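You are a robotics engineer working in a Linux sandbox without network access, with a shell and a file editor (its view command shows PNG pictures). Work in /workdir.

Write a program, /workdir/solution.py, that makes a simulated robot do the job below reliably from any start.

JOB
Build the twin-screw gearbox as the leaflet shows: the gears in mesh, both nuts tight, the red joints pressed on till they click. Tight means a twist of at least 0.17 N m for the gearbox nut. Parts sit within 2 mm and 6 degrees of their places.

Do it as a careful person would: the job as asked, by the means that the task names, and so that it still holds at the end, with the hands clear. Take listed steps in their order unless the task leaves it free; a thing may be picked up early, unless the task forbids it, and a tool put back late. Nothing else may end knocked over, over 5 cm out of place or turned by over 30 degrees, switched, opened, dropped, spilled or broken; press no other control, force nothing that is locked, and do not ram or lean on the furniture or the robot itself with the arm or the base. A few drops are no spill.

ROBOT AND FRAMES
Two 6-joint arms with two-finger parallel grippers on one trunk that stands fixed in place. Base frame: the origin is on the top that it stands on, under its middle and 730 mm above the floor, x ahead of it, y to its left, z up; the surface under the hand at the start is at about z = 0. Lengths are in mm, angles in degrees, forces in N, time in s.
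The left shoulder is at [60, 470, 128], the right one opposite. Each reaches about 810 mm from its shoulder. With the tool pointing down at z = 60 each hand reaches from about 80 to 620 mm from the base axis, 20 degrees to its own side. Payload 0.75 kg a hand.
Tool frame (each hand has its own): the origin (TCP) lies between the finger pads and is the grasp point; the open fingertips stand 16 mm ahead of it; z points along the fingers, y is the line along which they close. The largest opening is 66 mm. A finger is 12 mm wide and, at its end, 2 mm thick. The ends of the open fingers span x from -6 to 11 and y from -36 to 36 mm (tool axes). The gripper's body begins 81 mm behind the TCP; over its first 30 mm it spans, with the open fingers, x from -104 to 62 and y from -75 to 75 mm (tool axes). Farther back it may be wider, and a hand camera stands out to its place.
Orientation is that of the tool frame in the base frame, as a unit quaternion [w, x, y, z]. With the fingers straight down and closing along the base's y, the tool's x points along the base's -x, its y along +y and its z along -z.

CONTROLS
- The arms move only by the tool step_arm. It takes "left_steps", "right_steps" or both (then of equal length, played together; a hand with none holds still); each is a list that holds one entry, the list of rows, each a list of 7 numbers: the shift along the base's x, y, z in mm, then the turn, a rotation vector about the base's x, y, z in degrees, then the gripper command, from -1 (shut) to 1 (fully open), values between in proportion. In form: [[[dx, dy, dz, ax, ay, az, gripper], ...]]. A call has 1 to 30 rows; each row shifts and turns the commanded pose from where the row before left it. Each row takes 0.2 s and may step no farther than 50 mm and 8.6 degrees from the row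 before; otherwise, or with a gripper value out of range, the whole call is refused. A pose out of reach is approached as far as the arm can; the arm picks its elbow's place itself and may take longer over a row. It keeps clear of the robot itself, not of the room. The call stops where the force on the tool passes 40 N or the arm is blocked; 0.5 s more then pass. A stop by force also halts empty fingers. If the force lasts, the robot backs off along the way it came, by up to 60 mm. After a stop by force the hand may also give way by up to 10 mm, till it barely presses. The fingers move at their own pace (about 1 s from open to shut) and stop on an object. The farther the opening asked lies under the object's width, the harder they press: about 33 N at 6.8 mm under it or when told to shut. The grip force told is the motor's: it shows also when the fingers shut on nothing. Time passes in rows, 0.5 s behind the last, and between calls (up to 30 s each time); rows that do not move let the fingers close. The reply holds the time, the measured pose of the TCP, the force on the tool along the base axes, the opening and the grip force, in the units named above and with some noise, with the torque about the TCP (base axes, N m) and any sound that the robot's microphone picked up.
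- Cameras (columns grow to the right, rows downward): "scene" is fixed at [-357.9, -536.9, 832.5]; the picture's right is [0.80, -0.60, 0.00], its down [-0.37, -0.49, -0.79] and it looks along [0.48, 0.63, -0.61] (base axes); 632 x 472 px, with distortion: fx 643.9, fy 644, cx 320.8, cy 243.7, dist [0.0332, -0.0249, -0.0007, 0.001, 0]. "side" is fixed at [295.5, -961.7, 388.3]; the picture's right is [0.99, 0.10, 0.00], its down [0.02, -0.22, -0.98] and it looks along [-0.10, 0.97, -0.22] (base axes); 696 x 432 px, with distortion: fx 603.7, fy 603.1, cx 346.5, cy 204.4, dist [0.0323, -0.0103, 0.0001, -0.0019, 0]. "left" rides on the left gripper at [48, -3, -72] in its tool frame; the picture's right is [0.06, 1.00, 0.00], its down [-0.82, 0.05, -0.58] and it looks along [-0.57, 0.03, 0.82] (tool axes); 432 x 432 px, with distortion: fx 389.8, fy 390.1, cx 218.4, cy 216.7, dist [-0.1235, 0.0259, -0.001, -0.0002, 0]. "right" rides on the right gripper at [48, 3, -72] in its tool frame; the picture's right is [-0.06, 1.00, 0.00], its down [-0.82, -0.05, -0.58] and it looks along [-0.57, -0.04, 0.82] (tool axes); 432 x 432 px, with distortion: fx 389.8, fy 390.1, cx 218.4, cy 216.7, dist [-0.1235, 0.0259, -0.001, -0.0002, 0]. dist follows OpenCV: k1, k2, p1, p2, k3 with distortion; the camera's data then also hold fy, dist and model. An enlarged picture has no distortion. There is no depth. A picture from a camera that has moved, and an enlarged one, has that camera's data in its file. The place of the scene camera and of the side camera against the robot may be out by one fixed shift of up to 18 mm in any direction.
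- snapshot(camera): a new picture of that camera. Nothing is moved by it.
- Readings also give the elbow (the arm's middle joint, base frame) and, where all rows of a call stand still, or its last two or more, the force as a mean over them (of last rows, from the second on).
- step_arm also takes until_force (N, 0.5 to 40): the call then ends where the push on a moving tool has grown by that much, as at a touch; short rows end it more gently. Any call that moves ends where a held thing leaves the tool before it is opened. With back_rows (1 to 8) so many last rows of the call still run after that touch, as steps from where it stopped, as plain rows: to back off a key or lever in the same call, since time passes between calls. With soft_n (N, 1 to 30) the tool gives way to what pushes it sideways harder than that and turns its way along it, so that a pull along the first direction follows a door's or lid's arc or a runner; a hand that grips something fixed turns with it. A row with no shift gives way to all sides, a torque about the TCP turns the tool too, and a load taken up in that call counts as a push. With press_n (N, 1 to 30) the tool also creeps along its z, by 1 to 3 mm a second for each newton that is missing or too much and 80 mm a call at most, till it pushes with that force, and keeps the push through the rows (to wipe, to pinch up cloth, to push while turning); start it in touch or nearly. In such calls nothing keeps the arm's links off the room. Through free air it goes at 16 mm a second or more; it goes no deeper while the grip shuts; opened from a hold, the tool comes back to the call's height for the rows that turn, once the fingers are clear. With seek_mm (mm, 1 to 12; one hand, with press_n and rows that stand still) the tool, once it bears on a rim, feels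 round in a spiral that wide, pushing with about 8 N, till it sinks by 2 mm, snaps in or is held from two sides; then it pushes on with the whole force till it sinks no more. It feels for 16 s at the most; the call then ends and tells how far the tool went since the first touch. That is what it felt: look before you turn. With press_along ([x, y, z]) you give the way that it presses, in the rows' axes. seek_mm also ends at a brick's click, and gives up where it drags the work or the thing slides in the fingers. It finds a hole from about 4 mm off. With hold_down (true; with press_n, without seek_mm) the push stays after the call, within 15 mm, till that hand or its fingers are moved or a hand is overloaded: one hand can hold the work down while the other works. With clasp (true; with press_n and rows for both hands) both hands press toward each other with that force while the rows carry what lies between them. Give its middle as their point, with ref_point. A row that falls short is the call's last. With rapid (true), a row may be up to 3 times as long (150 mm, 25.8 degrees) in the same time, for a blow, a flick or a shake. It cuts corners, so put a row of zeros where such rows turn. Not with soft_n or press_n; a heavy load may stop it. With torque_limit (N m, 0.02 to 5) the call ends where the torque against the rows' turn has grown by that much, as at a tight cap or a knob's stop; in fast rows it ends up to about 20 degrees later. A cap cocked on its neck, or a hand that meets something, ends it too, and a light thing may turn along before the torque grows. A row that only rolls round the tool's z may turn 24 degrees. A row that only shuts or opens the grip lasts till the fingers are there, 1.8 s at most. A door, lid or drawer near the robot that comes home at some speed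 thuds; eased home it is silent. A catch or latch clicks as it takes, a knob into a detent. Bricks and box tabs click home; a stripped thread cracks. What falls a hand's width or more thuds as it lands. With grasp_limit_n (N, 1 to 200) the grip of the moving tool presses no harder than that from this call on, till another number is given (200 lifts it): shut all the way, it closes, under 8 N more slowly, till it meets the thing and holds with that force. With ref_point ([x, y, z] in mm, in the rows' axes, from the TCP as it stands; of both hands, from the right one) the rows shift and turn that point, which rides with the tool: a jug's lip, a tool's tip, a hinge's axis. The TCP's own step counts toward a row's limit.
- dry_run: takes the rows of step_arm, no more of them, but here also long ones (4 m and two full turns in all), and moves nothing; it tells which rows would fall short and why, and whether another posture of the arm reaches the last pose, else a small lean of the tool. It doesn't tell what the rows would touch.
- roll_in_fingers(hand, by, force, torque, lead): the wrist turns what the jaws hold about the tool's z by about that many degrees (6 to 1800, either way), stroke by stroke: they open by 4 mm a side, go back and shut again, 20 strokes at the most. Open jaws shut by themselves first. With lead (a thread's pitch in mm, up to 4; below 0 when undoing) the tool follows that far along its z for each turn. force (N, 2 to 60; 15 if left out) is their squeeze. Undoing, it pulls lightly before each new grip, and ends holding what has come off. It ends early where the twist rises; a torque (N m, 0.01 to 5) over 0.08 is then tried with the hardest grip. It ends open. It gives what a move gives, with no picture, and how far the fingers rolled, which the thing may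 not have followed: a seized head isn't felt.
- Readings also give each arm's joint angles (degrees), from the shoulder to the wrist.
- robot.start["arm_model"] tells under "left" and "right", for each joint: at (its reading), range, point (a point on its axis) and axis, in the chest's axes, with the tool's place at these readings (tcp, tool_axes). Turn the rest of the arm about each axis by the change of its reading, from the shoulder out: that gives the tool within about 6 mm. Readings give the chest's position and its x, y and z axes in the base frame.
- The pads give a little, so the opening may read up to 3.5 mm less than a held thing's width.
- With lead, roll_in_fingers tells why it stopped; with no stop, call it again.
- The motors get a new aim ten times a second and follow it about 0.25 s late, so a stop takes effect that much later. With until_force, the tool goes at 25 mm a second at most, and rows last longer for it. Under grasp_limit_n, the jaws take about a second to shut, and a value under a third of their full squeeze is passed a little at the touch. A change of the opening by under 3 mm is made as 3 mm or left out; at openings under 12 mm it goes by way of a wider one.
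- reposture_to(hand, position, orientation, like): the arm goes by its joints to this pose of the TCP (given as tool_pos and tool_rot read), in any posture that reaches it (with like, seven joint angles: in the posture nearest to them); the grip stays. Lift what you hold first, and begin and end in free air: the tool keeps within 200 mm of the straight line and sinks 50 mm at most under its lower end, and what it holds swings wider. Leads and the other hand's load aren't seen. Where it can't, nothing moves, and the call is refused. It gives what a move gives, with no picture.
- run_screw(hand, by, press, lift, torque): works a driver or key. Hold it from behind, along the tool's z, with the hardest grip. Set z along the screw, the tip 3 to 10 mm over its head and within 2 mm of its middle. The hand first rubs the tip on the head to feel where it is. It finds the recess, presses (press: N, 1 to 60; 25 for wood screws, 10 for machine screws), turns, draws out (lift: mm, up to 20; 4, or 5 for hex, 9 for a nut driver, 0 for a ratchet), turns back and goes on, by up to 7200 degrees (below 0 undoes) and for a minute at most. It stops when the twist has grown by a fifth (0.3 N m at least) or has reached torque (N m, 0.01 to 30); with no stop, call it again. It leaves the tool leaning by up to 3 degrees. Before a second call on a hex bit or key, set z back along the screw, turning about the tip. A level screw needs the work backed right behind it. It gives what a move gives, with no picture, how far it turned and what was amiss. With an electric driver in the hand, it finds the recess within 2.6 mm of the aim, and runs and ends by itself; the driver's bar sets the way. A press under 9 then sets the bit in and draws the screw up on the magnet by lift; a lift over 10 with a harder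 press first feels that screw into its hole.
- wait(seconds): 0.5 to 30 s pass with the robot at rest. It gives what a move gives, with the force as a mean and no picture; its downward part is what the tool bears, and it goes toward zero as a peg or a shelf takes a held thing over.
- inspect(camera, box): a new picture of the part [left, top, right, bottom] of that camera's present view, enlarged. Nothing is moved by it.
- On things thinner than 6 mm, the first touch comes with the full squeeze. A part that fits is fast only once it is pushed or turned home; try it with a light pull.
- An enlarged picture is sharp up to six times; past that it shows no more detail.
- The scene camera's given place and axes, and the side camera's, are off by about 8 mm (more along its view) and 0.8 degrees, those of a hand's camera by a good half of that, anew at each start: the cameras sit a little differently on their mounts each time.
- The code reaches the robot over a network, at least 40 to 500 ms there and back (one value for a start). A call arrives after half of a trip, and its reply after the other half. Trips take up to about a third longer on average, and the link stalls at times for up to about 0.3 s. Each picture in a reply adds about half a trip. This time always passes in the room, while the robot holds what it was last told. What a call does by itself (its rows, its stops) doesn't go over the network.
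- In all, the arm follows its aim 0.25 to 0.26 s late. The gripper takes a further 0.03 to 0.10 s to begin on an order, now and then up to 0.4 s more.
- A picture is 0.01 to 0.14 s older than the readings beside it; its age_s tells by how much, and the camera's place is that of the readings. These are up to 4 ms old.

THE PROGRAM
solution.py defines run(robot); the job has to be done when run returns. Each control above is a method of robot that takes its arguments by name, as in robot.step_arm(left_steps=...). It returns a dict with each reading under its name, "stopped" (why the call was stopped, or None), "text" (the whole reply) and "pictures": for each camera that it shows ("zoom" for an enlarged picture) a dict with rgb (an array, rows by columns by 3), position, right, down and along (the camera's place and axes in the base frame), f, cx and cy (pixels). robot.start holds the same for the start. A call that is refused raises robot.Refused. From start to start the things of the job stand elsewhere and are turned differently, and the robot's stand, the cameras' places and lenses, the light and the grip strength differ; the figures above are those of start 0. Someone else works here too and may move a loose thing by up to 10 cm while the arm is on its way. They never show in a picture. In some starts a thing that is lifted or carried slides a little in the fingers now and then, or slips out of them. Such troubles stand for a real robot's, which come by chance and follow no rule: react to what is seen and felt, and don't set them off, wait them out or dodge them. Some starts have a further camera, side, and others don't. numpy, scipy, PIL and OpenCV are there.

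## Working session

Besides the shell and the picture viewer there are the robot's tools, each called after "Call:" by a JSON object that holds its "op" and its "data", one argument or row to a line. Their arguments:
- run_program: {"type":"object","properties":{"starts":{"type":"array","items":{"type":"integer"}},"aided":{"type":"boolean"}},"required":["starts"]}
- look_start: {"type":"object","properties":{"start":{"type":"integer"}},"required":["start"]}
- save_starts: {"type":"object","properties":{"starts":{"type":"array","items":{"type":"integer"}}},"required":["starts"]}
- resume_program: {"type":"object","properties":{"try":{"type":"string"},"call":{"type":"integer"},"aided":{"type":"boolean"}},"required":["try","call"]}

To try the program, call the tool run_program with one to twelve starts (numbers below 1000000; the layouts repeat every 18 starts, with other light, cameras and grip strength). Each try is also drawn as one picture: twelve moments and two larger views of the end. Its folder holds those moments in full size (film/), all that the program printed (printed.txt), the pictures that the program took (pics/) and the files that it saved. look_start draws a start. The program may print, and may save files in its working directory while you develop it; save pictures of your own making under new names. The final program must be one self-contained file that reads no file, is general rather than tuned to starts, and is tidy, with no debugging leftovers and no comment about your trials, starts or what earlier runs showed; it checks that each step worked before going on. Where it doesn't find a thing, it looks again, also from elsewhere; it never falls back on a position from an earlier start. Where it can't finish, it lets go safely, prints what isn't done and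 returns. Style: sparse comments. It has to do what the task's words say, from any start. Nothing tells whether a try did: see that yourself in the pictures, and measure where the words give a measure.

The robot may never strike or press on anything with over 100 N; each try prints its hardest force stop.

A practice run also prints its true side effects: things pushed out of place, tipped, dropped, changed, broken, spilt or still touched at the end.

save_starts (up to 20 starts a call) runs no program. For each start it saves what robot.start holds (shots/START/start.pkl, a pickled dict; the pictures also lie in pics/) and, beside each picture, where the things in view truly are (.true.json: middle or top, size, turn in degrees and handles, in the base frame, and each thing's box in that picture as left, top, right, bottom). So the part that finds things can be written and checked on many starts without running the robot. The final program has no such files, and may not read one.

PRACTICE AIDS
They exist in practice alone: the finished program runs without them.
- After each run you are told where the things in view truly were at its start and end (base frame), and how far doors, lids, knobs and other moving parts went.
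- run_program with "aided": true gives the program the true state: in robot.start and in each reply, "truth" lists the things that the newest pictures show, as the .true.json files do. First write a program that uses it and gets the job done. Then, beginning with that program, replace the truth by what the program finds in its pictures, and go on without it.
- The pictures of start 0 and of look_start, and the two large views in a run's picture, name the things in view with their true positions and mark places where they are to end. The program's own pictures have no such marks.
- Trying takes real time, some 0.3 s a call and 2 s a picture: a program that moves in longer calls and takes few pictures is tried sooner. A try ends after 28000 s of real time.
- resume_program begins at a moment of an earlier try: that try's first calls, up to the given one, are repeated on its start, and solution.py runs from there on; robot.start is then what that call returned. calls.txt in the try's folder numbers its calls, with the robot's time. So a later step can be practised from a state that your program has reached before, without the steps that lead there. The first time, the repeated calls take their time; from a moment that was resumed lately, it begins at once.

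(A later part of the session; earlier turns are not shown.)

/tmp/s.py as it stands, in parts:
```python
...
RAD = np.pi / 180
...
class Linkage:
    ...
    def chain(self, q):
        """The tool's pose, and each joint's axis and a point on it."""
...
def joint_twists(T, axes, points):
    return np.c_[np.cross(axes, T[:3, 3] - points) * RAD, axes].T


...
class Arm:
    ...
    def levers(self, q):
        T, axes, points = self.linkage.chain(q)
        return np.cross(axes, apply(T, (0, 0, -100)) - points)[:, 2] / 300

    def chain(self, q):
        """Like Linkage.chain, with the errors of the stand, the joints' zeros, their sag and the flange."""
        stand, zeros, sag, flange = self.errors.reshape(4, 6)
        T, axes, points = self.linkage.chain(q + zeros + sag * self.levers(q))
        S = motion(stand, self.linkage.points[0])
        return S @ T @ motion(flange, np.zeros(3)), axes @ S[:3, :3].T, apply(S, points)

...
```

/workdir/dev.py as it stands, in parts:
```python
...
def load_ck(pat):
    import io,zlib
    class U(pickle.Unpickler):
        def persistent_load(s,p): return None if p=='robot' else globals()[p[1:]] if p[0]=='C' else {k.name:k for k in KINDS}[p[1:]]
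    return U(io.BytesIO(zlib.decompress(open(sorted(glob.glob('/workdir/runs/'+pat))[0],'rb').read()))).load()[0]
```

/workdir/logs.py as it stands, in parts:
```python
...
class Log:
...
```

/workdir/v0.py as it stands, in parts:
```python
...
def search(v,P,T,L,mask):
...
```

View /workdir/runs/023_start2/film.png

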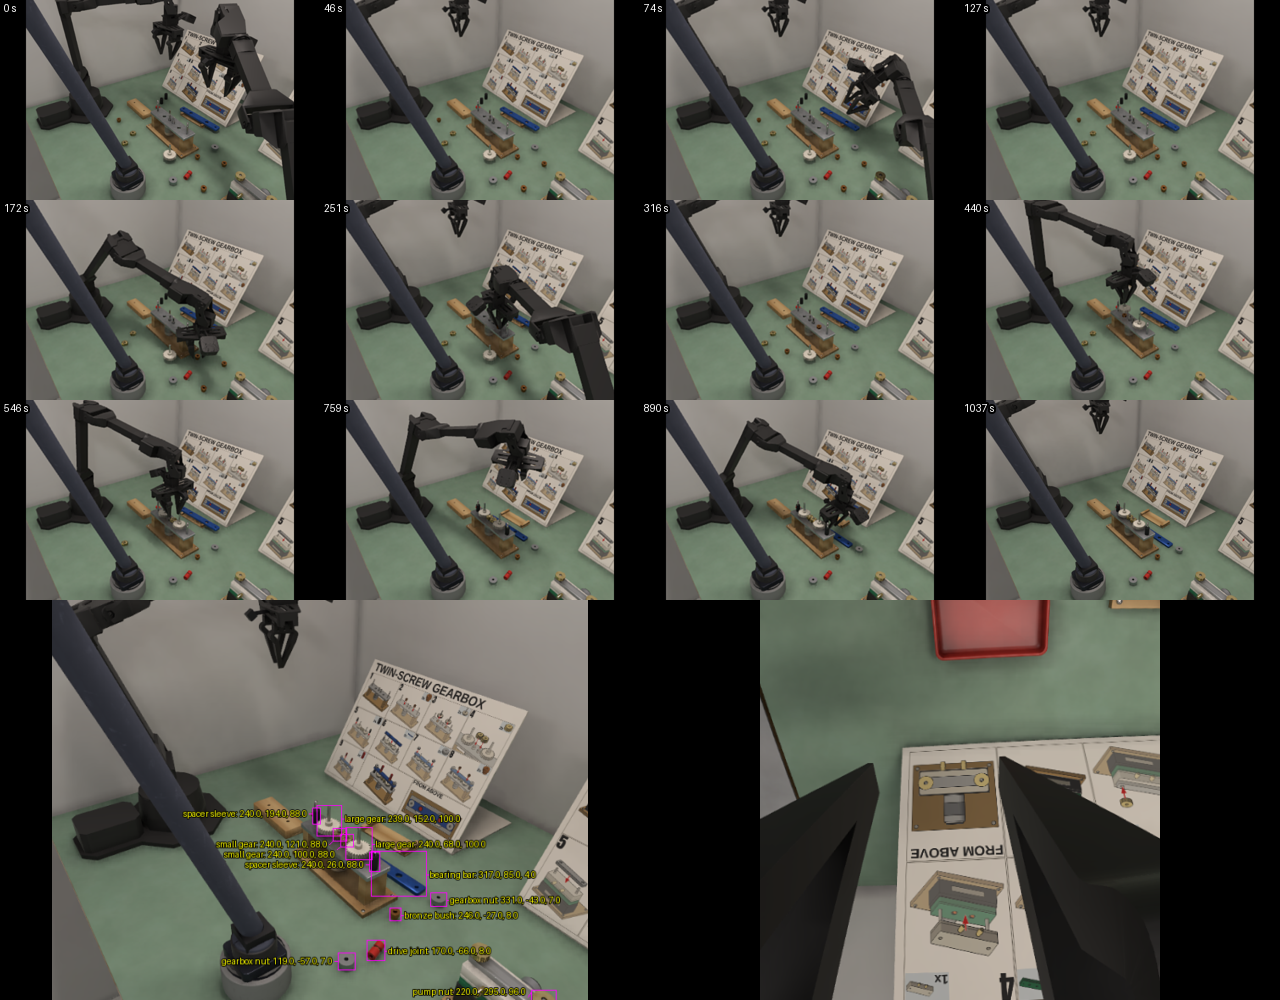

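```bash
cd /workdir; grep -B4 -A4 "  ! .*left the tool" runs/0[12]*/say.txt | cut -c1-190 | grep -v FAILED | head -80; grep -c . runs/0[12]*/say.txt | wc -l; grep -h "heard" runs/02*/say.txt | grep -o "{.*}" | sort | uniq -c
```

```text
runs/022_start0/say.txt-[260]   measured 0 0.7 [ 0.45 -0.33  0.54 -0.13  0.13 -0.  ]
runs/022_start0/say.txt-[263] bar [447.28 192.19   0.  ] [-0.02 -0.    1.  ] left direct 1.0 0.0 lean 0.0 [ 35.67  28.77  83.03  -3.12  72.72 -65.44]
runs/022_start0/say.txt-[265]  pick 0.86 [-0.2   0.85 -0.12 -0.13 -0.06  0.13]
runs/022_start0/say.txt-[267]  at [ 1.12  0.75 -0.43  0.3  -0.06 -0.25]
runs/022_start0/say.txt:[269]    ! step_arm stopped in row 6 (left hand): the held thing left the tool; the commanded pose is now the measured one {}
runs/022_start0/say.txt-[281] bar [446.94 192.7    0.  ] [-0.01 -0.    1.  ] left direct 1.19 0.18 lean 0.0 [ 34.91  28.17  84.05  -2.92  72.27 113.68]
runs/022_start0/say.txt-[284]  pick 0.92 [ 0.17 -0.08  0.04  0.1  -0.1   0.05]
runs/022_start0/say.txt-[287]  at [ 0.36  0.13  0.67 -0.2   0.02  0.02]
--
runs/022_start10/say.txt-[856]  hold [ 5.6   0.3   5.34 -0.71 -0.67 -0.43] 12.9
runs/022_start10/say.txt-[856]  insert 7.91 [ 47.3   11.05  97.55  42.83  42.85 114.35]
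runs/022_start10/say.txt-[859]   hold [ 0.14 -0.05 -0.07  0.05  0.01  0.02]
runs/022_start10/say.txt-[859]   base 0.59 652 [ 0.67  0.11 -0.02  0.49  0.27 -0.12]
runs/022_start10/say.txt:[860]    ! step_arm stopped in row 4 (left hand): the held thing left the tool; the commanded pose is now the measured one {'heard': 'thud'}
runs/022_start10/say.txt-[868] joint [218.62   7.4    0.  ] [-0.02 -1.   -0.  ] right direct 12.59 3.75 lean 45.0 [ 64.78  16.78 119.54  83.49  15.28  77.51]
runs/022_start10/say.txt-[872]  pick 0.69 [1.07 0.87 1.3  0.49 0.01 0.14]
runs/022_start10/say.txt-[874]  at [ 0.41 -0.56 -0.73 -0.28  0.07  0.15]
--
runs/023_start2/say.txt-[338]  pick 0.9 [-0.8  -0.44  1.38  0.23 -0.01 -0.01]
runs/023_start2/say.txt-[341]  at [-0.45 -0.01 -0.21 -0.07  0.14 -0.02]
runs/023_start2/say.txt-[344]  hold [-0.24  0.03 -0.43 -0.34  0.23 -0.04] 25.2
runs/023_start2/say.txt-[344]  insert 1.07 [ 63.71  10.7   89.38  -1.51  81.3  -21.06]
runs/023_start2/say.txt:[345]    ! step_arm stopped in row 5 (left hand): the held thing left the tool; the commanded pose is now the measured one {}
runs/023_start2/say.txt-[359] bar [333.24 138.32   0.  ] [-0.  0.  1.] left direct 4.49 3.45 lean 0.0 [ 51.84  22.65  96.36  -1.92  62.37 -27.64]
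runs/023_start2/say.txt-[361]  pick 0.75 [ 0.05 -0.24  1.22 -0.11 -0.01  0.14]
runs/023_start2/say.txt-[363]  at [ 1.03 -0.45  1.03 -0.61 -0.16  0.52]
--
runs/023_start2/say.txt-[401]  pick 0.8 [-0.05 -0.02 -0.33  0.   -0.15  0.03]
runs/023_start2/say.txt-[403]  at [ 0.17 -0.64 -0.14  0.01 -0.01 -0.08]
runs/023_start2/say.txt-[406]  hold [-0.1   0.03  1.39 -0.15 -0.1  -0.11] 25.2
runs/023_start2/say.txt-[406]  insert 6.15 [ 58.07  -1.62 107.49  10.41  58.75 148.33]
runs/023_start2/say.txt:[407]    ! step_arm stopped in row 5 (left hand): the held thing left the tool; the commanded pose is now the measured one {}
runs/023_start2/say.txt-[422] bar [324.97  86.74   0.  ] [ 0. -0.  1.] left direct 18.84 13.97 lean -10.0 [ 58.67  35.21  75.5   -6.48  79.74 -19.72]
runs/023_start2/say.txt-[424]  pick 0.81 [-0.04 -0.45 -0.38  0.12 -0.08  0.08]
runs/023_start2/say.txt-[429]    ! step_arm stopped in row 3 (left hand): the force on the tool passed its limit at 41 N (the readings are from after the stop); the commanded pose is now the
--
runs/023_start8/say.txt-[256]  pick 0.9 [-0.04  1.37  0.11 -0.07  0.1   0.07]
runs/023_start8/say.txt-[258]  at [-0.03  1.01  0.17  0.2   0.25 -0.26]
runs/023_start8/say.txt-[261]  hold [-1.39  0.07  0.06 -0.27  0.14 -0.33] 25.4
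runs/023_start8/say.txt-[261]  insert 1.05 [ 63.14   8.65  91.66   2.42  78.18 -24.01]
runs/023_start8/say.txt:[262]    ! step_arm stopped in row 5 (left hand): the held thing left the tool; the commanded pose is now the measured one {}
runs/023_start8/say.txt-[276] bar [329.15 222.83   0.  ] [-0. -0.  1.] left direct 1.27 0.17 lean 0.0 [ 43.49  10.38 112.1    2.2   55.96 -47.97]
runs/023_start8/say.txt-[278]  pick 0.9 [-0.34  0.96  0.59 -0.11 -0.    0.04]
runs/023_start8/say.txt-[280]  at [ 0.27  0.18  0.05 -0.11  0.05  0.19]
17
      1 {'heard': 'pop'}
     24 {'heard': 'snap'}
      1 {'heard': 'thud'}
```

```bash
cd /workdir; for s in 7 11 8; do echo == $s; grep -B7 -A3 "FAILED" runs/023_start$s/say.txt | cut -c1-170; done
```

```text
== 7
[352]   grip [-0.48  0.42  0.42 -0.18 -0.35  0.11] 23.0 30.4
[354]   rolled 3.52 154.08 [-0.83  0.87  4.2 ] [-6.6 -7.8 -8.2] 0.09 23.0
[365]   grip [-0.12  0.58  3.58  0.04 -0.28 -0.12] 23.2 30.7
[367]   rolled 2.66 154.97 [-0.64  1.07  6.3 ] [ -7.4 -11.1   0.5] 0.04 23.2
[374]   grip [-0.26  0.46  0.19  0.24  0.25 -0.12] 23.5 31.0
[376]   rolled 1.8 154.88 [-0.31  0.68  1.34] [3.1 6.9 5.2] 0.07 23.5
[379]    ! step_arm stopped in row 23 (right hand): the force on the tool passed its limit at 46 N (the readings are from after the stop); the commanded pose is now the m
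[379] FAILED the right arm was stopped: stopped in row 23 (right hand): the force on the tool passed its limit at 46 N (the readings are from after the stop); the command
[384]   base 0.61 913 [-0.48  0.   -0.22 -0.16 -0.57 -0.03]
[384]   measured 6.1 0.76 [ 0.67  0.21  2.56 -0.    0.4   5.5 ]
[387]   base 0.61 909 [-0.48 -0.06 -0.3  -0.17 -0.57 -0.05]
[387]   measured 6.1 0.74 [ 0.65  0.22  2.52 -0.    0.3   5.48]
[391]   grip [ 0.28  0.03 -1.15  0.16  0.01  0.09] 23.2 30.0
[393]   rolled 1.16 155.01 [ 0.49  0.02 -0.22] [-3.  -8.3  0. ] -0.0 23.2
[400]    ! step_arm stopped in row 3 (right hand): the force on the tool passed its limit at 51 N (the readings are from after the stop); the commanded pose is now the me
[400] FAILED the right arm was stopped: stopped in row 3 (right hand): the force on the tool passed its limit at 51 N (the readings are from after the stop); the commande
[405]   base 0.68 878 [-0.28  0.34  0.55 -0.61 -0.35 -0.03]
[405]   measured 6.1 0.79 [ 0.32 -0.39  0.96  0.48  0.02 -0.92]
[408]   base 0.68 897 [-0.37  0.5   0.7  -0.58 -0.35 -0.01]
--
[752]   measured 5.0 0.78 [ 0.01  0.21  6.05 -0.1  -1.3  -0.  ]
[756]   press 15 [ 3.56 -1.52  5.49 -2.27 -1.97  0.98] [ 6.2 -6.7 15.7]
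[757]   press 22 [ 6.06 -3.56  5.26 -3.91 -3.02  1.24] [ 4.2 -4.3 26.6]
[758]   press 30 [ 7.49 -5.69  5.25 -4.91 -3.39  1.28] [ 4.2 -3.2 35.7]
[761]   base 0.65 465 [ 0.22 -0.09 -0.54  0.01  0.14  0.04]
[761]   measured 0 0.21 [ 0.35 -1.02 -4.16  0.1   0.16  0.  ]
[761]   measured 5.0 0.16 [ 0.69 -0.7   5.25 -0.55 -0.42 -0.  ]
[761] FAILED the joint does not show at its place
[768]   base 0.74 696 [-0.36 -0.   -0.39 -0.01 -0.72 -0.22]
[768]   measured 5.0 0.67 [0.16 0.11 4.94 0.1  0.54 0.  ]
[771]   base 0.74 696 [-0.27  0.15 -0.11  0.24 -0.48 -0.05]
[771]   measured 5.0 0.76 [-0.19  0.09  4.9   0.01  0.62  0.  ]
[777]   press 15 [ 0.53 -5.4   5.24 -2.01 -1.03 -0.01] [ 2.6 -7.4 18.7]
[778]   press 22 [ 1.53 -7.55  4.87 -3.25 -1.77  0.23] [ 1.6 -4.7 27.2]
[779]   press 30 [ 2.35 -8.63  4.79 -4.14 -2.26  0.23] [ 1.1 -4.1 34.7]
[782]   base 0.81 351 [-0.04  0.14  0.06 -0.03 -0.03 -0.01]
[782]   measured 0 0.77 [0.15 0.25 4.38 0.33 0.7  0.  ]
[782] FAILED the joint is not home
[788]   base 0.68 705 [-0.    0.23  0.01 -0.03 -0.45 -0.17]
[788]   measured 5.0 0.69 [0.33 0.2  4.07 0.44 0.28 0.  ]
[791]   base 0.6 888 [-0.26  0.35 -0.23 -0.08 -0.37 -0.06]
== 11
[50] bush [110.01  94.34   0.  ] [-0. -0.  1.] left direct 0.31 0.0 lean 0.0 [ 83.35  13.88 108.55  -2.29  57.18 -19.09]
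[52]  pick 0.02 [-6.31 -1.78  1.18 -0.11 -0.07 -0.  ]
[52] FAILED the bush is not where it was
[57] bush [262.36 -15.61   0.  ] [-0. -0.  1.] left direct 0.31 0.0 lean 0.0 [67.79 39.58 65.44 -2.15 74.6  85.29]
[59]  pick 0.76 [-0.19  0.55  0.45  0.02  0.01 -0.  ]
[61]  at [ 0.33  0.61 -0.21  0.    0.06  0.16]
--
[309] bar [451.19  70.41   0.  ] [-0.02  0.    1.  ] left direct 1.0 0.0 lean 0.0 [ 46.67  48.48  47.74  -2.27  83.39 -48.65]
[311]  pick 0.82 [ 0.5   1.13  0.48 -0.18  0.04 -0.06]
[313]  at [ 0.26  1.34 -0.83  0.4  -0.2  -0.11]
[316]  hold [-1.84  0.12 -2.6  -0.31 -0.36 -0.05] 25.3
[316]  insert 1.08 [ 56.79  29.88  60.02  -2.22  90.2  -30.63]
[318]   hold [-0.15 -0.02  0.16 -0.01 -0.06 -0.02]
[318]   base 0.88 59 [ 0.14  0.   -0.01  0.01 -0.01  0.02]
[318] FAILED the base does not show
[320]  insert 3.05 [ 56.66  28.26  62.66  -2.15  88.08 149.23]
[322]   hold [ 0.13  0.01 -0.    0.09  0.27 -0.03]
[322]   base 0.84 67 [ 0.28 -0.    0.04  0.01 -0.09 -0.05]
--
[742]   measured 5.0 0.64 [-0.1  -0.06  5.69 -0.89 -1.34 -0.  ]
[747]   press 15 [ 6.1  -1.27  5.51 -2.03 -1.32  1.05] [ 5.2 -7.5 17.4]
[748]   press 22 [ 8.42 -3.17  5.11 -3.4  -2.19  1.15] [ 5.9 -6.5 25.9]
[749]   press 30 [10.01 -5.75  4.93 -4.42 -2.77  1.08] [ 5.6 -5.8 35.5]
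[752]   base 0.59 479 [ 0.03 -0.24 -0.33 -0.01  0.08  0.01]
[752]   measured 0 0.04 [-0.34 -0.41 -3.35  0.43 -0.24 -0.  ]
[752]   measured 5.0 0.11 [ 0.99 -1.33  4.51 -1.25 -0.75  0.  ]
[752] FAILED the joint does not show at its place
[758]   base 0.56 703 [ 0.01 -0.32 -1.    0.17  0.19 -0.18]
[758]   measured 5.0 0.55 [-0.41  0.09  5.24  0.6   0.08 -0.  ]
[758]   measured 0 0.55 [-0.44  0.09  5.14  0.6   0.05 -0.  ]
--
[765]   press 15 [-0.86 -4.36  6.16 -1.79 -0.95 -0.07] [ 2.5 -6.7 18.3]
[766]   press 22 [ 0.56 -6.96  5.62 -2.93 -1.68  0.24] [ 3.4 -6.2 26.7]
[767]   press 30 [ 1.98 -8.29  5.69 -3.94 -2.41  0.32] [ 2.8 -6.4 35.9]
[768]    ! step_arm None {'heard': 'snap'}
[770]   base 0.52 406 [-0.18 -1.43 -0.03  0.01  0.02  0.03]
[770]   measured 0 0.13 [ 0.11 -0.16  0.47 -0.22 -0.01  0.  ]
[770]   measured 5.0 0.17 [ 0.67 -0.05  3.79  0.33 -0.7  -0.  ]
[770] FAILED the joint does not show at its place
[777]   base 0.67 1015 [ 0.27 -0.1  -0.48  0.12  0.25 -0.01]
[777]   measured 5.0 0.63 [-0.52  0.04  0.76  1.42 -0.38 -0.  ]
[780]   base 0.69 543 [ 0.88 -0.4  -0.96  0.08 -0.45  0.07]
[780]   measured 5.0 0.61 [-0.6   0.16  0.64  1.72  0.61  0.  ]
[784]   press 15 [ 0.39 -3.56  1.96 -2.53 -1.2   0.17] [ 1.  -7.4 16.6]
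[785]   press 22 [ 0.12 -6.47  1.68 -3.87 -2.01  0.12] [ 1.1 -4.9 26.6]
[786]   press 30 [ 0.47 -9.29  1.31 -4.85 -2.73  0.21] [-0.3 -4.9 34.9]
[789]   base 0.65 355 [-0.01 -1.15  0.2  -0.02 -0.01 -0.01]
[789]   measured 0 0.12 [ 0.32 -0.33  0.97 -0.45 -0.76 -0.  ]
[789]   measured 5.0 0.13 [-0.31 -0.14  2.6   0.03  0.11  0.  ]
[789] FAILED the joint does not show at its place
[795]   base 0.69 1009 [ 0.45 -0.02 -0.36  0.05  0.25 -0.  ]
[795]   measured 5.0 0.63 [-0.34  0.31  0.6   2.19 -0.08 -0.  ]
[799]   base 0.58 718 [ 0.21 -0.71 -0.53 -0.09  0.11  0.2 ]
== 8
[50] bush [299.19 410.4    0.  ] [0. 0. 1.] left direct 0.46 0.0 lean 0.0 [ 15.21  -9.04 137.9    2.3   49.55 -72.63]
[52]  pick 0.02 [-0.07 -0.09 -0.54  0.3   0.25 -0.  ]
[52] FAILED the bush is not where it was
[60] bush [ 82.75 267.16   0.  ] [-0. -0.  1.] left direct 0.46 0.0 lean 0.0 [  85.07  -17.4   146.07    2.17   49.94 -107.69]
[63]  pick 0.8 [-0.28  0.07  0.17  0.11 -0.3   0.  ]
[65]  at [-0.14 -0.69  0.55  0.04 -0.15 -0.08]
--
[251]   measured 0 0.73 [ 0.36  0.05 -0.03  0.01  0.13  0.  ]
[254] bar [325.67 227.12   0.  ] [ 0. -0.  1.] left direct 1.0 0.0 lean 0.0 [ 43.39   9.49 113.27   2.16  55.67 -47.96]
[256]  pick 0.9 [-0.04  1.37  0.11 -0.07  0.1   0.07]
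[258]  at [-0.03  1.01  0.17  0.2   0.25 -0.26]
[261]  hold [-1.39  0.07  0.06 -0.27  0.14 -0.33] 25.4
[261]  insert 1.05 [ 63.14   8.65  91.66   2.42  78.18 -24.01]
[262]    ! step_arm stopped in row 5 (left hand): the held thing left the tool; the commanded pose is now the measured one {}
[262] FAILED the left arm was stopped: stopped in row 5 (left hand): the held thing left the tool; the commanded pose is now the measured one
[276] bar [329.15 222.83   0.  ] [-0. -0.  1.] left direct 1.27 0.17 lean 0.0 [ 43.49  10.38 112.1    2.2   55.96 -47.97]
[278]  pick 0.9 [-0.34  0.96  0.59 -0.11 -0.    0.04]
[280]  at [ 0.27  0.18  0.05 -0.11  0.05  0.19]
--
[791]   base 0.77 524 [-0.23  0.22  0.71 -0.01  0.08  0.02]
[791]   measured 5.0 0.73 [-0.18  0.72  1.46  0.95 -1.66 -0.  ]
[794]   base 0.68 762 [ 0.64  0.62 -0.92  0.2   0.3  -0.03]
[794]   measured 5.0 0.74 [-0.58 -0.11  2.49  0.64 -1.71 -0.  ]
[799]   press 15 [ 4.32 -6.77  0.79 -3.21 -1.44 -0.27] [ 3.9 -4.3 16.5]
[802]   base 0.65 453 [-0.1   0.26  0.03  0.03 -0.   -0.  ]
[802]   measured 0 0.7 [-0.97 -0.3   1.4   1.02  1.28 -0.  ]
[802] FAILED the joint is not home
[808]   base 0.62 788 [ 0.13  0.19  0.19 -0.09  0.11 -0.24]
[808]   measured 5.0 0.69 [-0.46 -0.01  0.04  1.45  1.06 -0.  ]
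[811]   base 0.67 801 [ 0.08  0.16  0.09  0.06 -0.35 -0.28]
--
[846]   base 0.59 247 [ 0.7   0.99  0.62 -0.06 -0.32 -0.19]
[848]   hold [-0.   -0.   -0.    0.   -0.02 -0.  ]
[848]   base 0.62 205 [ 0.07  0.08  0.02 -0.03 -0.05 -0.01]
[851]   line [ 0.22 -0.18  0.32 -0.15  0.21  0.02]
[852]   gate 12 [ 0.66 -0.02  9.93  0.32 -0.22  0.05] [ 1.4 12.1  3.2]
[853]   seek [ 2.15  3.11  2.52  2.26 -1.5   1.66] [2.8 3.  8.9] None
[854]   hold [ 1.28 -0.43 -4.32  0.59  7.97 -0.75]
[854] FAILED the joint slid in the fingers
[856]  insert 11.32 [ 60.46  43.51  47.48  49.97  68.21 -72.3 ]
[859]   hold [-0.96  0.38  1.17 -0.53 -4.44  0.6 ]
[859]   base 0.5 229 [ 0.24  0.37  0.85 -0.02 -0.25 -0.19]
```

```bash
cd /workdir; grep -B1 -A4 "  press 15" runs/02[23]*/say.txt | grep "press\|snap\|measured" | cut -c6-150; python3 logs.py 023_start11 740 800 5 0.7
```

```text
023_start1/say.txt-[792]   measured 5.0 0.78 [-0.53 -0.21  6.84  0.69 -2.05 -0.  ]
023_start1/say.txt:[798]   press 15 [ 2.87 -0.18  3.52 -2.2  -1.22  0.05] [ 0.8 -1.9 11.1]
023_start1/say.txt-[799]    ! step_arm None {'heard': 'snap'}
023_start1/say.txt-[799]   press 22 [ 6.17 -3.65  0.4  -3.77 -2.23  0.19] [ 4.3 -3.3 24.5]
023_start1/say.txt-[802]   measured 0 0.76 [-0.78 -0.25  1.05  0.16 -0.2  -0.  ]
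023_start1/say.txt-[837]   measured 5.0 0.76 [-0.15 -0.19  0.29 -2.21 -0.94  0.  ]
023_start1/say.txt:[841]   press 15 [ 3.69 -2.68 -0.25 -2.21 -1.28  0.71] [ 1.9 -1.9 16.9]
023_start1/say.txt-[844]   measured 0 0.71 [-0.4  -0.04 -0.18 -0.66  1.32  0.  ]
023_start11/say.txt-[742]   measured 5.0 0.64 [-0.1  -0.06  5.69 -0.89 -1.34 -0.  ]
023_start11/say.txt:[747]   press 15 [ 6.1  -1.27  5.51 -2.03 -1.32  1.05] [ 5.2 -7.5 17.4]
023_start11/say.txt-[748]   press 22 [ 8.42 -3.17  5.11 -3.4  -2.19  1.15] [ 5.9 -6.5 25.9]
023_start11/say.txt-[749]   press 30 [10.01 -5.75  4.93 -4.42 -2.77  1.08] [ 5.6 -5.8 35.5]
023_start11/say.txt-[752]   measured 0 0.04 [-0.34 -0.41 -3.35  0.43 -0.24 -0.  ]
023_start11/say.txt-[761]   measured 5.0 0.66 [-0.37  0.06  5.28  0.73  0.2  -0.  ]
023_start11/say.txt:[765]   press 15 [-0.86 -4.36  6.16 -1.79 -0.95 -0.07] [ 2.5 -6.7 18.3]
023_start11/say.txt-[766]   press 22 [ 0.56 -6.96  5.62 -2.93 -1.68  0.24] [ 3.4 -6.2 26.7]
023_start11/say.txt-[767]   press 30 [ 1.98 -8.29  5.69 -3.94 -2.41  0.32] [ 2.8 -6.4 35.9]
023_start11/say.txt-[768]    ! step_arm None {'heard': 'snap'}
023_start11/say.txt-[780]   measured 5.0 0.61 [-0.6   0.16  0.64  1.72  0.61  0.  ]
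023_start11/say.txt:[784]   press 15 [ 0.39 -3.56  1.96 -2.53 -1.2   0.17] [ 1.  -7.4 16.6]
023_start11/say.txt-[785]   press 22 [ 0.12 -6.47  1.68 -3.87 -2.01  0.12] [ 1.1 -4.9 26.6]
023_start11/say.txt-[786]   press 30 [ 0.47 -9.29  1.31 -4.85 -2.73  0.21] [-0.3 -4.9 34.9]
023_start11/say.txt-[789]   measured 0 0.12 [ 0.32 -0.33  0.97 -0.45 -0.76 -0.  ]
023_start11/say.txt-[799]   measured 9 0.58 [-0.07  0.68  0.54  2.74 -0.01 -0.  ]
023_start11/say.txt:[802]   press 15 [ 3.24 -1.26  1.28 -2.48 -1.99  0.72] [ 6.1 -6.1 17.5]
023_start11/say.txt-[805]   measured 0 0.58 [-0.28  0.38  0.24 -0.41  1.24 -0.  ]
023_start11/say.txt-[805]   measured 5.0 0.58 [-0.27  0.41  0.32 -0.43  1.25 -0.  ]
023_start11/say.txt-[834]   measured 5.0 0.63 [-0.15  0.24  0.68 -1.82 -0.47  0.  ]
023_start11/say.txt:[840]   press 15 [ 4.01 -1.28  0.41 -1.51 -1.44  0.24] [ 3.3 -4.1 17.7]
023_start11/say.txt-[843]   measured 0 0.58 [-0.31  0.19  0.2  -0.13  1.35  0.  ]
023_start11/say.txt-[843]   measured 5.0 0.58 [-0.31  0.22  0.32 -0.16  1.35  0.  ]
023_start12/say.txt-[748]   measured 5.0 0.62 [ 0.12 -0.05  0.86  1.01  0.67 -0.  ]
023_start12/say.txt:[752]   press 15 [ 1.18 -0.21 -0.24 -2.02 -1.46 -0.04] [ 6.  -6.8 16. ]
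023_start12/say.txt-[755]   measured 0 0.6 [-0.46 -0.11  1.09 -0.15  0.52  0.  ]
023_start12/say.txt-[755]   measured 5.0 0.6 [-0.47 -0.13  1.18 -0.13  0.51 -0.  ]
023_start12/say.txt-[803]    ! step_arm None {'heard': 'snap'}
023_start12/say.txt:[803]   press 15 [ 0.61 -0.35  1.7  -1.69 -1.09  0.2 ] [ 1.9 -1.  10. ]
023_start12/say.txt-[804]   press 22 [ 4.51 -1.82 -0.15 -2.88 -2.15  0.11] [ 3.4 -1.8 26.4]
023_start12/say.txt-[807]   measured 0 0.57 [-0.52  0.04  0.33 -0.4  -0.18  0.  ]
023_start12/say.txt-[807]   measured 5.0 0.57 [-0.53  0.07  0.42 -0.43 -0.18  0.  ]
023_start13/say.txt-[728]    ! step_arm None {'heard': 'snap'}
023_start13/say.txt:[728]   press 15 [ 1.63 -1.96 -0.25 -1.88 -1.65  0.25] [ 3.3 -3.5 15.3]
023_start13/say.txt-[731]   measured 0 0.63 [ 0.22  0.28 -1.17  1.04  1.18 -0.  ]
023_start13/say.txt-[762]    ! step_arm None {'heard': 'snap'}
023_start13/say.txt:[762]   press 15 [ 2.89 -0.82  0.65 -1.66 -1.73 -0.08] [ 1.9 -2.4 16.6]
023_start13/say.txt-[765]   measured 0 0.59 [ 0.32  0.19  0.03 -0.26  1.65 -0.  ]
023_start13/say.txt-[765]   measured 5.0 0.59 [ 0.32  0.22  0.13 -0.29  1.66 -0.  ]
023_start3/say.txt-[733]   measured 5.0 0.75 [-0.22  0.23  0.78 -0.34  0.84  0.  ]
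023_start3/say.txt:[736]   press 15 [ 0.85 -2.21 -0.44 -2.53 -1.09  0.09] [ 3.7 -6.8 17.5]
023_start3/say.txt-[739]   measured 0 0.74 [-0.21 -0.03 -0.08  0.45  1.37  0.  ]
023_start3/say.txt-[808]    ! step_arm None {'heard': 'snap'}
023_start3/say.txt:[808]   press 15 [-0.99 -3.52  0.01 -0.75 -0.31 -0.26] [ 1.2 -3.2 18.7]
023_start3/say.txt-[811]   measured 0 0.75 [-0.02  0.45  0.13  1.73 -1.24 -0.  ]
023_start4/say.txt-[710]   measured 5.0 0.73 [ 0.37 -0.04  4.09  0.69  0.74  0.  ]
023_start4/say.txt:[714]   press 15 [ 3.23 -2.63  4.38 -2.45 -1.75  0.31] [ 5.8 -7.  15.8]
023_start4/say.txt-[715]    ! step_arm None {'heard': 'snap'}
023_start4/say.txt-[715]   press 22 [ 6.74 -4.21 -0.56 -4.01 -2.76  0.74] [ 4.1 -3.9 25.5]
023_start4/say.txt-[718]   measured 0 0.67 [ 0.35 -0.45  0.54 -1.29  2.16 -0.  ]
023_start4/say.txt-[763]   measured 5.0 0.72 [-0.   -0.26  0.27  0.03  1.46  0.  ]
023_start4/say.txt:[767]   press 15 [ 3.17 -2.18 -0.03 -2.05 -1.6   0.26] [ 2.7 -3.  17.5]
023_start4/say.txt-[770]   measured 0 0.67 [-0.03 -0.01 -0.11  0.92  1.86  0.  ]
023_start5/say.txt-[774]   measured 5.0 0.61 [-0.51 -0.17  0.74  0.28  0.94 -0.  ]
023_start5/say.txt:[780]   press 15 [ 4.92 -2.76 -0.68 -2.42 -1.28  0.32] [ 6.2 -7.2 18.8]
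023_start5/say.txt-[783]   measured 0 0.6 [-0.54  0.05  0.21  0.06  2.42  0.  ]
023_start5/say.txt-[810]   measured 9 0.59 [ 0.12 -0.08  5.53  0.41 -0.76  0.  ]
023_start5/say.txt:[813]   press 15 [ 1.56 -0.79  1.67 -1.65 -1.64 -0.21] [ 1.1 -1.3 10.6]
023_start5/say.txt-[814]    ! step_arm None {'heard': 'snap'}
023_start5/say.txt-[814]   press 22 [ 4.45 -2.63 -0.89 -3.02 -2.7  -0.08] [ 2.9 -1.3 26.1]
023_start5/say.txt-[817]   measured 0 0.56 [-0.13  0.12  0.02 -0.19  0.9   0.  ]
023_start7/say.txt-[752]   measured 5.0 0.78 [ 0.01  0.21  6.05 -0.1  -1.3  -0.  ]
023_start7/say.txt:[756]   press 15 [ 3.56 -1.52  5.49 -2.27 -1.97  0.98] [ 6.2 -6.7 15.7]
023_start7/say.txt-[757]   press 22 [ 6.06 -3.56  5.26 -3.91 -3.02  1.24] [ 4.2 -4.3 26.6]
023_start7/say.txt-[758]   press 30 [ 7.49 -5.69  5.25 -4.91 -3.39  1.28] [ 4.2 -3.2 35.7]
023_start7/say.txt-[761]   measured 0 0.21 [ 0.35 -1.02 -4.16  0.1   0.16  0.  ]
023_start7/say.txt-[771]   measured 5.0 0.76 [-0.19  0.09  4.9   0.01  0.62  0.  ]
023_start7/say.txt:[777]   press 15 [ 0.53 -5.4   5.24 -2.01 -1.03 -0.01] [ 2.6 -7.4 18.7]
023_start7/say.txt-[778]   press 22 [ 1.53 -7.55  4.87 -3.25 -1.77  0.23] [ 1.6 -4.7 27.2]
023_start7/say.txt-[779]   press 30 [ 2.35 -8.63  4.79 -4.14 -2.26  0.23] [ 1.1 -4.1 34.7]
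023_start7/say.txt-[782]   measured 0 0.77 [0.15 0.25 4.38 0.33 0.7  0.  ]
023_start7/say.txt-[791]   measured 5.0 0.79 [0.39 0.09 4.3  0.44 0.29 0.  ]
023_start7/say.txt:[794]   press 15 [ 0.15 -2.1   5.25 -2.57 -1.53  0.17] [ 1.1 -6.5 16.4]
023_start7/say.txt-[795]    ! step_arm None {'heard': 'snap'}
023_start7/say.txt-[795]   press 22 [ 0.04 -5.31  0.69 -3.89 -2.38  0.22] [ 0.1 -3.9 26.6]
023_start7/say.txt-[798]   measured 0 0.78 [ 0.81 -0.01  0.31  0.94 -1.31  0.  ]
023_start7/say.txt-[873]   measured 5.0 0.68 [ 0.32  0.05  6.04 -0.43 -1.37 -0.  ]
023_start7/say.txt:[876]   press 15 [ 1.9  -0.7   1.77 -1.79 -1.77 -0.01] [ 1.5 -1.4 11.4]
023_start7/say.txt-[877]    ! step_arm None {'heard': 'snap'}
023_start7/say.txt-[877]   press 22 [ 4.83 -2.01 -0.63 -3.02 -2.97  0.19] [ 1.8 -1.1 25.9]
023_start7/say.txt-[880]   measured 0 0.68 [ 0.01 -0.07 -0.06 -0.07  1.31  0.  ]
023_start8/say.txt-[794]   measured 5.0 0.74 [-0.58 -0.11  2.49  0.64 -1.71 -0.  ]
023_start8/say.txt:[799]   press 15 [ 4.32 -6.77  0.79 -3.21 -1.44 -0.27] [ 3.9 -4.3 16.5]
023_start8/say.txt-[802]   measured 0 0.7 [-0.97 -0.3   1.4   1.02  1.28 -0.  ]
023_start8/say.txt-[811]   measured 5.0 0.69 [-0.27 -0.    0.35  1.31  1.54  0.  ]
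023_start8/say.txt:[815]   press 15 [ 0.13 -5.39 -0.07 -1.98 -0.76 -0.34] [ 1.  -2.9 20.2]
023_start8/say.txt-[818]   measured 0 0.65 [ 0.15  0.25  0.33  1.6  -0.43  0.  ]
023_start8/say.txt-[875]   measured 5.0 0.69 [ 0.17 -0.22  0.77 -1.05 -2.37  0.  ]
023_start8/say.txt:[878]   press 15 [ 5.37 -2.3  -0.48 -1.55 -0.78  0.51] [ 1.5 -0.2 18.3]
023_start8/say.txt-[881]   measured 0 0.65 [-0.3  -0.   -0.   -0.24  1.39  0.  ]
```

View /tmp/m.png

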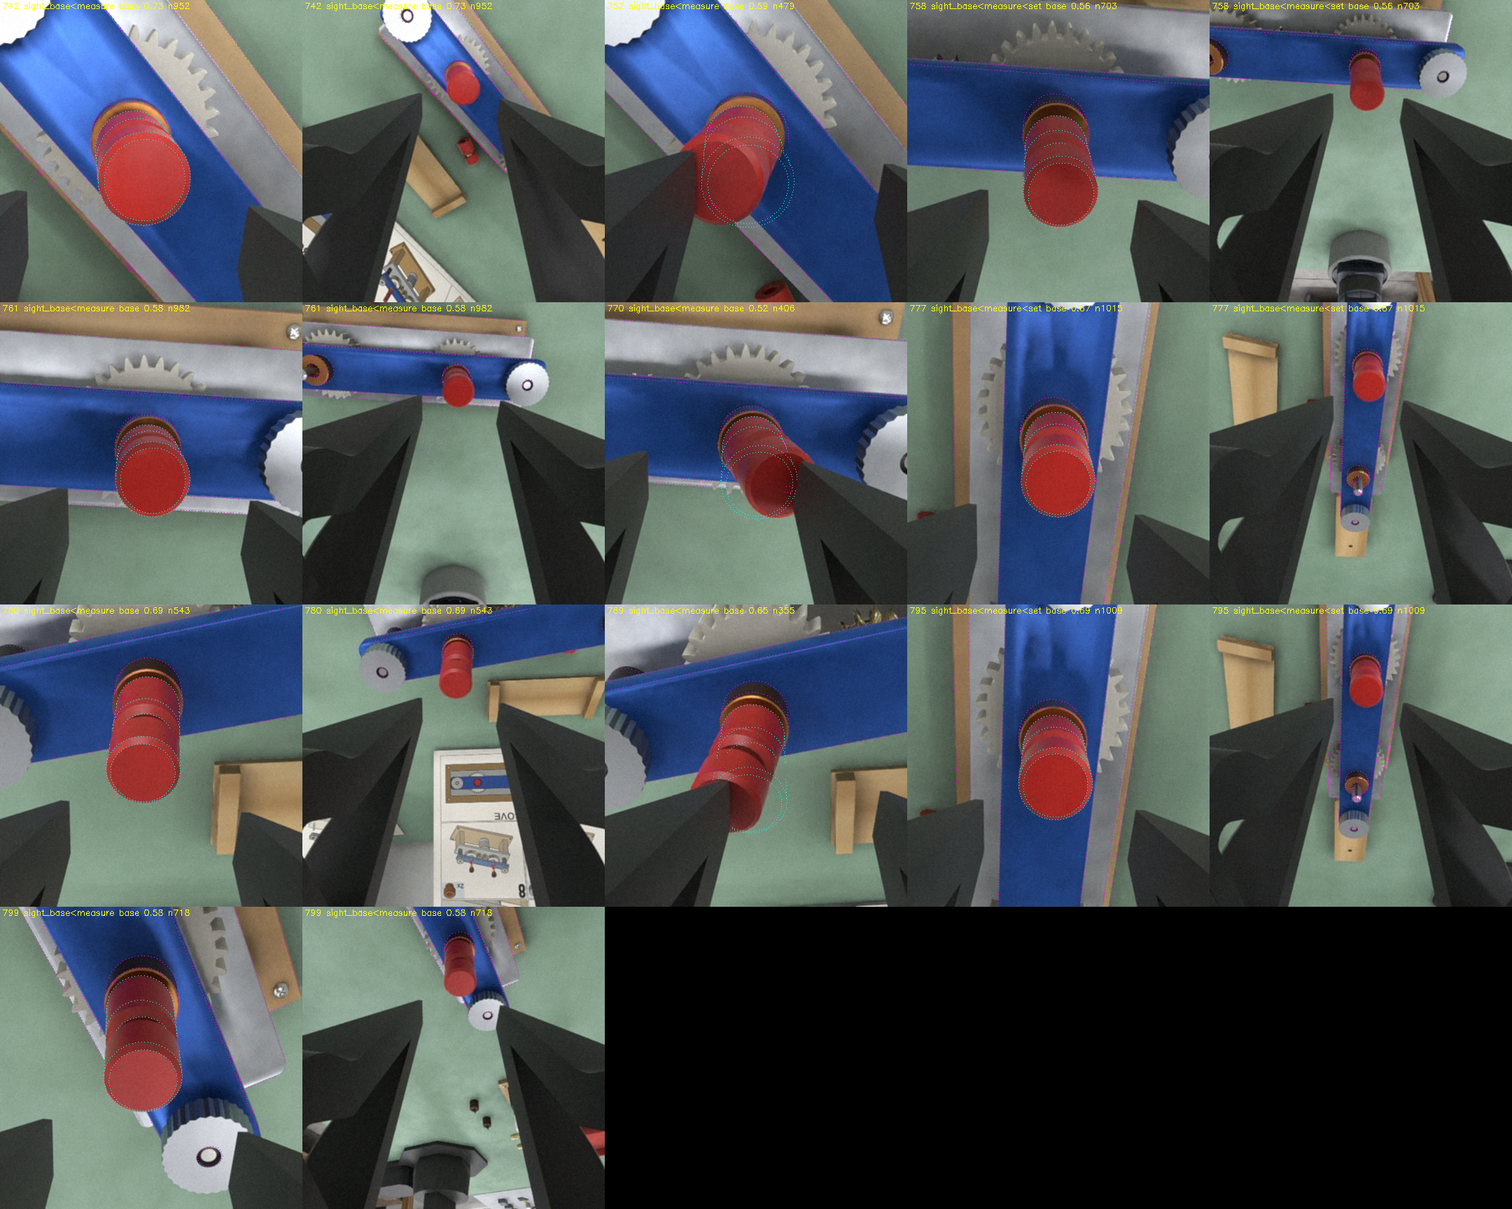

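```bash
cd /workdir; cat > t_stiff.py <<'E'
from logs import *
import re
def val(t,k):
    m=re.search(k+r': (\[.*?\])',t);return np.array(eval(m.group(1))) if m else None
for run in ['023_start1','023_start2','023_start7','023_start8','023_start12']:
  L=Log(run);B=load_ck(run+'/ck_00.0*');T={c:t for c,n,k,t in L.d['texts']}
  for a in B.arms:
    rows=[]
    for i,m in enumerate(L.moves):
        if m['arm']!=a.name or m['stopped'] or (i and 'press_n' in str([k for c,n,k,t in L.d['texts'] if m['call']-6<=c<m['call']])): continue
        t=T[m['call']];W=np.r_[val(t,a.name+'_contact_force'),val(t,a.name+'_ft_torque')]
        J=joint_twists(*a.linkage.chain(m['q']));tau=J[:3].T@W[:3]/RAD/1000+J[3:].T@W[3:]
        rows.append(np.r_[tau,m['commands'][-1]-m['q'],m['commands'][-1]-m['bearing'],a.levers(m['q']),m['bearing']-m['q']])
    R=np.array(rows);print(run,a.name,len(R))
    for j in range(6):
        A=np.c_[R[:,j],np.ones(len(R)),R[:,24+j]];y=R[:,6+j];w=np.ones(len(R))
        for _ in range(8):
            x=np.linalg.lstsq(A*w[:,None],y*w,rcond=None)[0];r=y-A@x;w=1/(1+(r/(3*np.median(abs(r))))**2)
        print('  j',j,'deg/Nm %.3f const %.2f sag %.2f'%tuple(x),'med %.3f p90 %.3f'%(np.median(abs(r)),np.percentile(abs(r),90)),'tau range %.2f %.2f'%(R[:,j].min(),R[:,j].max()))
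E
python3 t_stiff.py
```

```text
023_start1 left 412
  j 0 deg/Nm -0.086 const 0.01 sag 0.00 med 0.102 p90 0.274 tau range -1.13 1.72
  j 1 deg/Nm -0.194 const 0.20 sag 0.94 med 0.347 p90 0.927 tau range -6.67 5.23
  j 2 deg/Nm -0.085 const -0.22 sag 0.40 med 0.238 p90 0.672 tau range -4.39 5.60
  j 3 deg/Nm -0.232 const 0.00 sag 0.52 med 0.126 p90 0.328 tau range -0.98 0.39
  j 4 deg/Nm -0.009 const -0.02 sag 2.81 med 0.201 p90 0.506 tau range -3.20 2.95
  j 5 deg/Nm -0.405 const -0.03 sag 0.00 med 0.191 p90 0.528 tau range -0.16 0.29
023_start1 right 49
  j 0 deg/Nm -0.097 const 0.06 sag 0.00 med 0.147 p90 0.297 tau range -1.08 1.06
  j 1 deg/Nm 0.028 const -0.40 sag 0.16 med 0.141 p90 1.523 tau range -6.52 2.28
  j 2 deg/Nm -0.159 const 1.62 sag 3.69 med 0.431 p90 1.147 tau range -4.68 3.17
  j 3 deg/Nm -0.552 const -0.01 sag 1.00 med 0.162 p90 0.359 tau range -0.32 0.46
  j 4 deg/Nm -0.025 const -0.10 sag -2.10 med 0.394 p90 0.771 tau range -2.90 2.68
  j 5 deg/Nm 0.122 const 0.07 sag 0.00 med 0.218 p90 0.726 tau range -0.05 0.05
023_start2 left 225
  j 0 deg/Nm -0.148 const 0.01 sag 0.00 med 0.130 p90 0.302 tau range -1.96 1.91
  j 1 deg/Nm -0.103 const -0.25 sag 0.41 med 0.438 p90 1.029 tau range -14.59 5.75
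  j 2 deg/Nm -0.105 const 0.27 sag 1.34 med 0.238 p90 0.789 tau range -8.64 3.01
  j 3 deg/Nm -0.347 const 0.04 sag 1.34 med 0.116 p90 0.304 tau range -0.53 1.23
  j 4 deg/Nm -0.060 const -0.06 sag 3.40 med 0.220 p90 0.578 tau range -4.86 3.24
  j 5 deg/Nm -2.528 const 0.00 sag 0.00 med 0.172 p90 0.497 tau range -0.68 0.34
023_start2 right 62
  j 0 deg/Nm -0.164 const 0.04 sag 0.00 med 0.147 p90 0.501 tau range -2.67 1.80
  j 1 deg/Nm -0.030 const -0.63 sag 0.13 med 0.415 p90 1.334 tau range -21.79 2.67
  j 2 deg/Nm -0.076 const 0.97 sag 2.41 med 0.307 p90 1.075 tau range -11.98 3.34
  j 3 deg/Nm -0.227 const -0.01 sag 3.33 med 0.153 p90 0.597 tau range -0.50 2.96
  j 4 deg/Nm -0.039 const -0.13 sag -0.65 med 0.237 p90 0.759 tau range -3.95 3.07
  j 5 deg/Nm -1.135 const -0.02 sag 0.00 med 0.226 p90 0.593 tau range -0.05 0.36
023_start7 left 314
  j 0 deg/Nm -0.038 const 0.02 sag 0.00 med 0.109 p90 0.260 tau range -2.29 2.12
  j 1 deg/Nm -0.216 const 0.20 sag 1.04 med 0.455 p90 1.037 tau range -5.29 4.43
  j 2 deg/Nm -0.147 const -0.05 sag 0.85 med 0.296 p90 0.711 tau range -4.33 3.74
  j 3 deg/Nm -0.065 const 0.02 sag 1.12 med 0.135 p90 0.338 tau range -0.87 0.61
  j 4 deg/Nm 0.016 const -0.03 sag 1.26 med 0.217 p90 0.649 tau range -3.70 3.15
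  j 5 deg/Nm 0.249 const -0.03 sag 0.00 med 0.172 p90 0.476 tau range -0.14 0.19
023_start7 right 142
  j 0 deg/Nm -0.101 const -0.00 sag 0.00 med 0.104 p90 0.237 tau range -9.43 0.82
  j 1 deg/Nm -0.094 const -0.82 sag -0.05 med 0.358 p90 1.017 tau range -5.88 9.10
  j 2 deg/Nm -0.023 const 1.85 sag 4.34 med 0.264 p90 0.851 tau range -3.84 5.41
  j 3 deg/Nm -0.280 const 0.00 sag 2.93 med 0.123 p90 0.350 tau range -3.42 0.30
  j 4 deg/Nm -0.044 const -0.03 sag 0.67 med 0.218 p90 0.700 tau range -6.27 2.96
  j 5 deg/Nm -2.068 const 0.01 sag 0.00 med 0.175 p90 0.499 tau range -0.30 0.92
023_start8 left 418
  j 0 deg/Nm -0.096 const -0.02 sag 0.00 med 0.087 p90 0.268 tau range -1.34 1.14
  j 1 deg/Nm -0.257 const 0.11 sag 0.96 med 0.280 p90 0.730 tau range -5.73 5.21
  j 2 deg/Nm -0.141 const 0.01 sag 0.91 med 0.218 p90 0.531 tau range -4.56 4.15
  j 3 deg/Nm -0.193 const 0.03 sag 0.80 med 0.112 p90 0.318 tau range -0.68 0.52
  j 4 deg/Nm -0.019 const -0.03 sag 3.63 med 0.154 p90 0.490 tau range -2.98 2.82
  j 5 deg/Nm -3.027 const -0.03 sag 0.00 med 0.190 p90 0.542 tau range -0.10 0.23
023_start8 right 44
  j 0 deg/Nm -0.045 const 0.02 sag 0.00 med 0.083 p90 0.276 tau range -2.52 2.11
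  j 1 deg/Nm -0.329 const -0.04 sag 1.25 med 0.441 p90 1.617 tau range -4.22 2.07
  j 2 deg/Nm -0.179 const -0.47 sag 0.03 med 0.243 p90 1.063 tau range -3.43 3.41
  j 3 deg/Nm -0.008 const 0.01 sag 1.35 med 0.140 p90 0.401 tau range -0.31 0.40
  j 4 deg/Nm 0.035 const -0.07 sag 1.53 med 0.180 p90 0.611 tau range -3.13 2.74
  j 5 deg/Nm 1.253 const -0.06 sag 0.00 med 0.118 p90 0.463 tau range -0.06 0.05
023_start12 left 259
  j 0 deg/Nm -0.069 const -0.00 sag 0.00 med 0.111 p90 0.261 tau range -0.81 2.48
  j 1 deg/Nm -0.238 const -0.05 sag 0.75 med 0.367 p90 0.951 tau range -4.86 4.05
  j 2 deg/Nm -0.138 const 0.10 sag 1.04 med 0.248 p90 0.750 tau range -3.78 3.68
  j 3 deg/Nm -0.227 const 0.01 sag 1.09 med 0.112 p90 0.306 tau range -0.51 0.54
  j 4 deg/Nm -0.029 const -0.05 sag 1.78 med 0.187 p90 0.550 tau range -3.48 3.03
  j 5 deg/Nm -1.705 const -0.01 sag 0.00 med 0.165 p90 0.476 tau range -0.10 0.19
023_start12 right 166
  j 0 deg/Nm -0.058 const 0.01 sag 0.00 med 0.095 p90 0.278 tau range -1.26 1.37
  j 1 deg/Nm -0.158 const -0.83 sag 0.13 med 0.474 p90 1.023 tau range -4.89 8.74
  j 2 deg/Nm -0.060 const -0.23 sag 0.45 med 0.311 p90 0.847 tau range -3.97 7.67
  j 3 deg/Nm -0.190 const -0.03 sag 1.50 med 0.119 p90 0.399 tau range -0.32 0.77
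  j 4 deg/Nm -0.037 const -0.06 sag -2.06 med 0.227 p90 0.576 tau range -3.11 2.57
  j 5 deg/Nm -2.786 const 0.02 sag 0.00 med 0.152 p90 0.532 tau range -0.20 0.10
```

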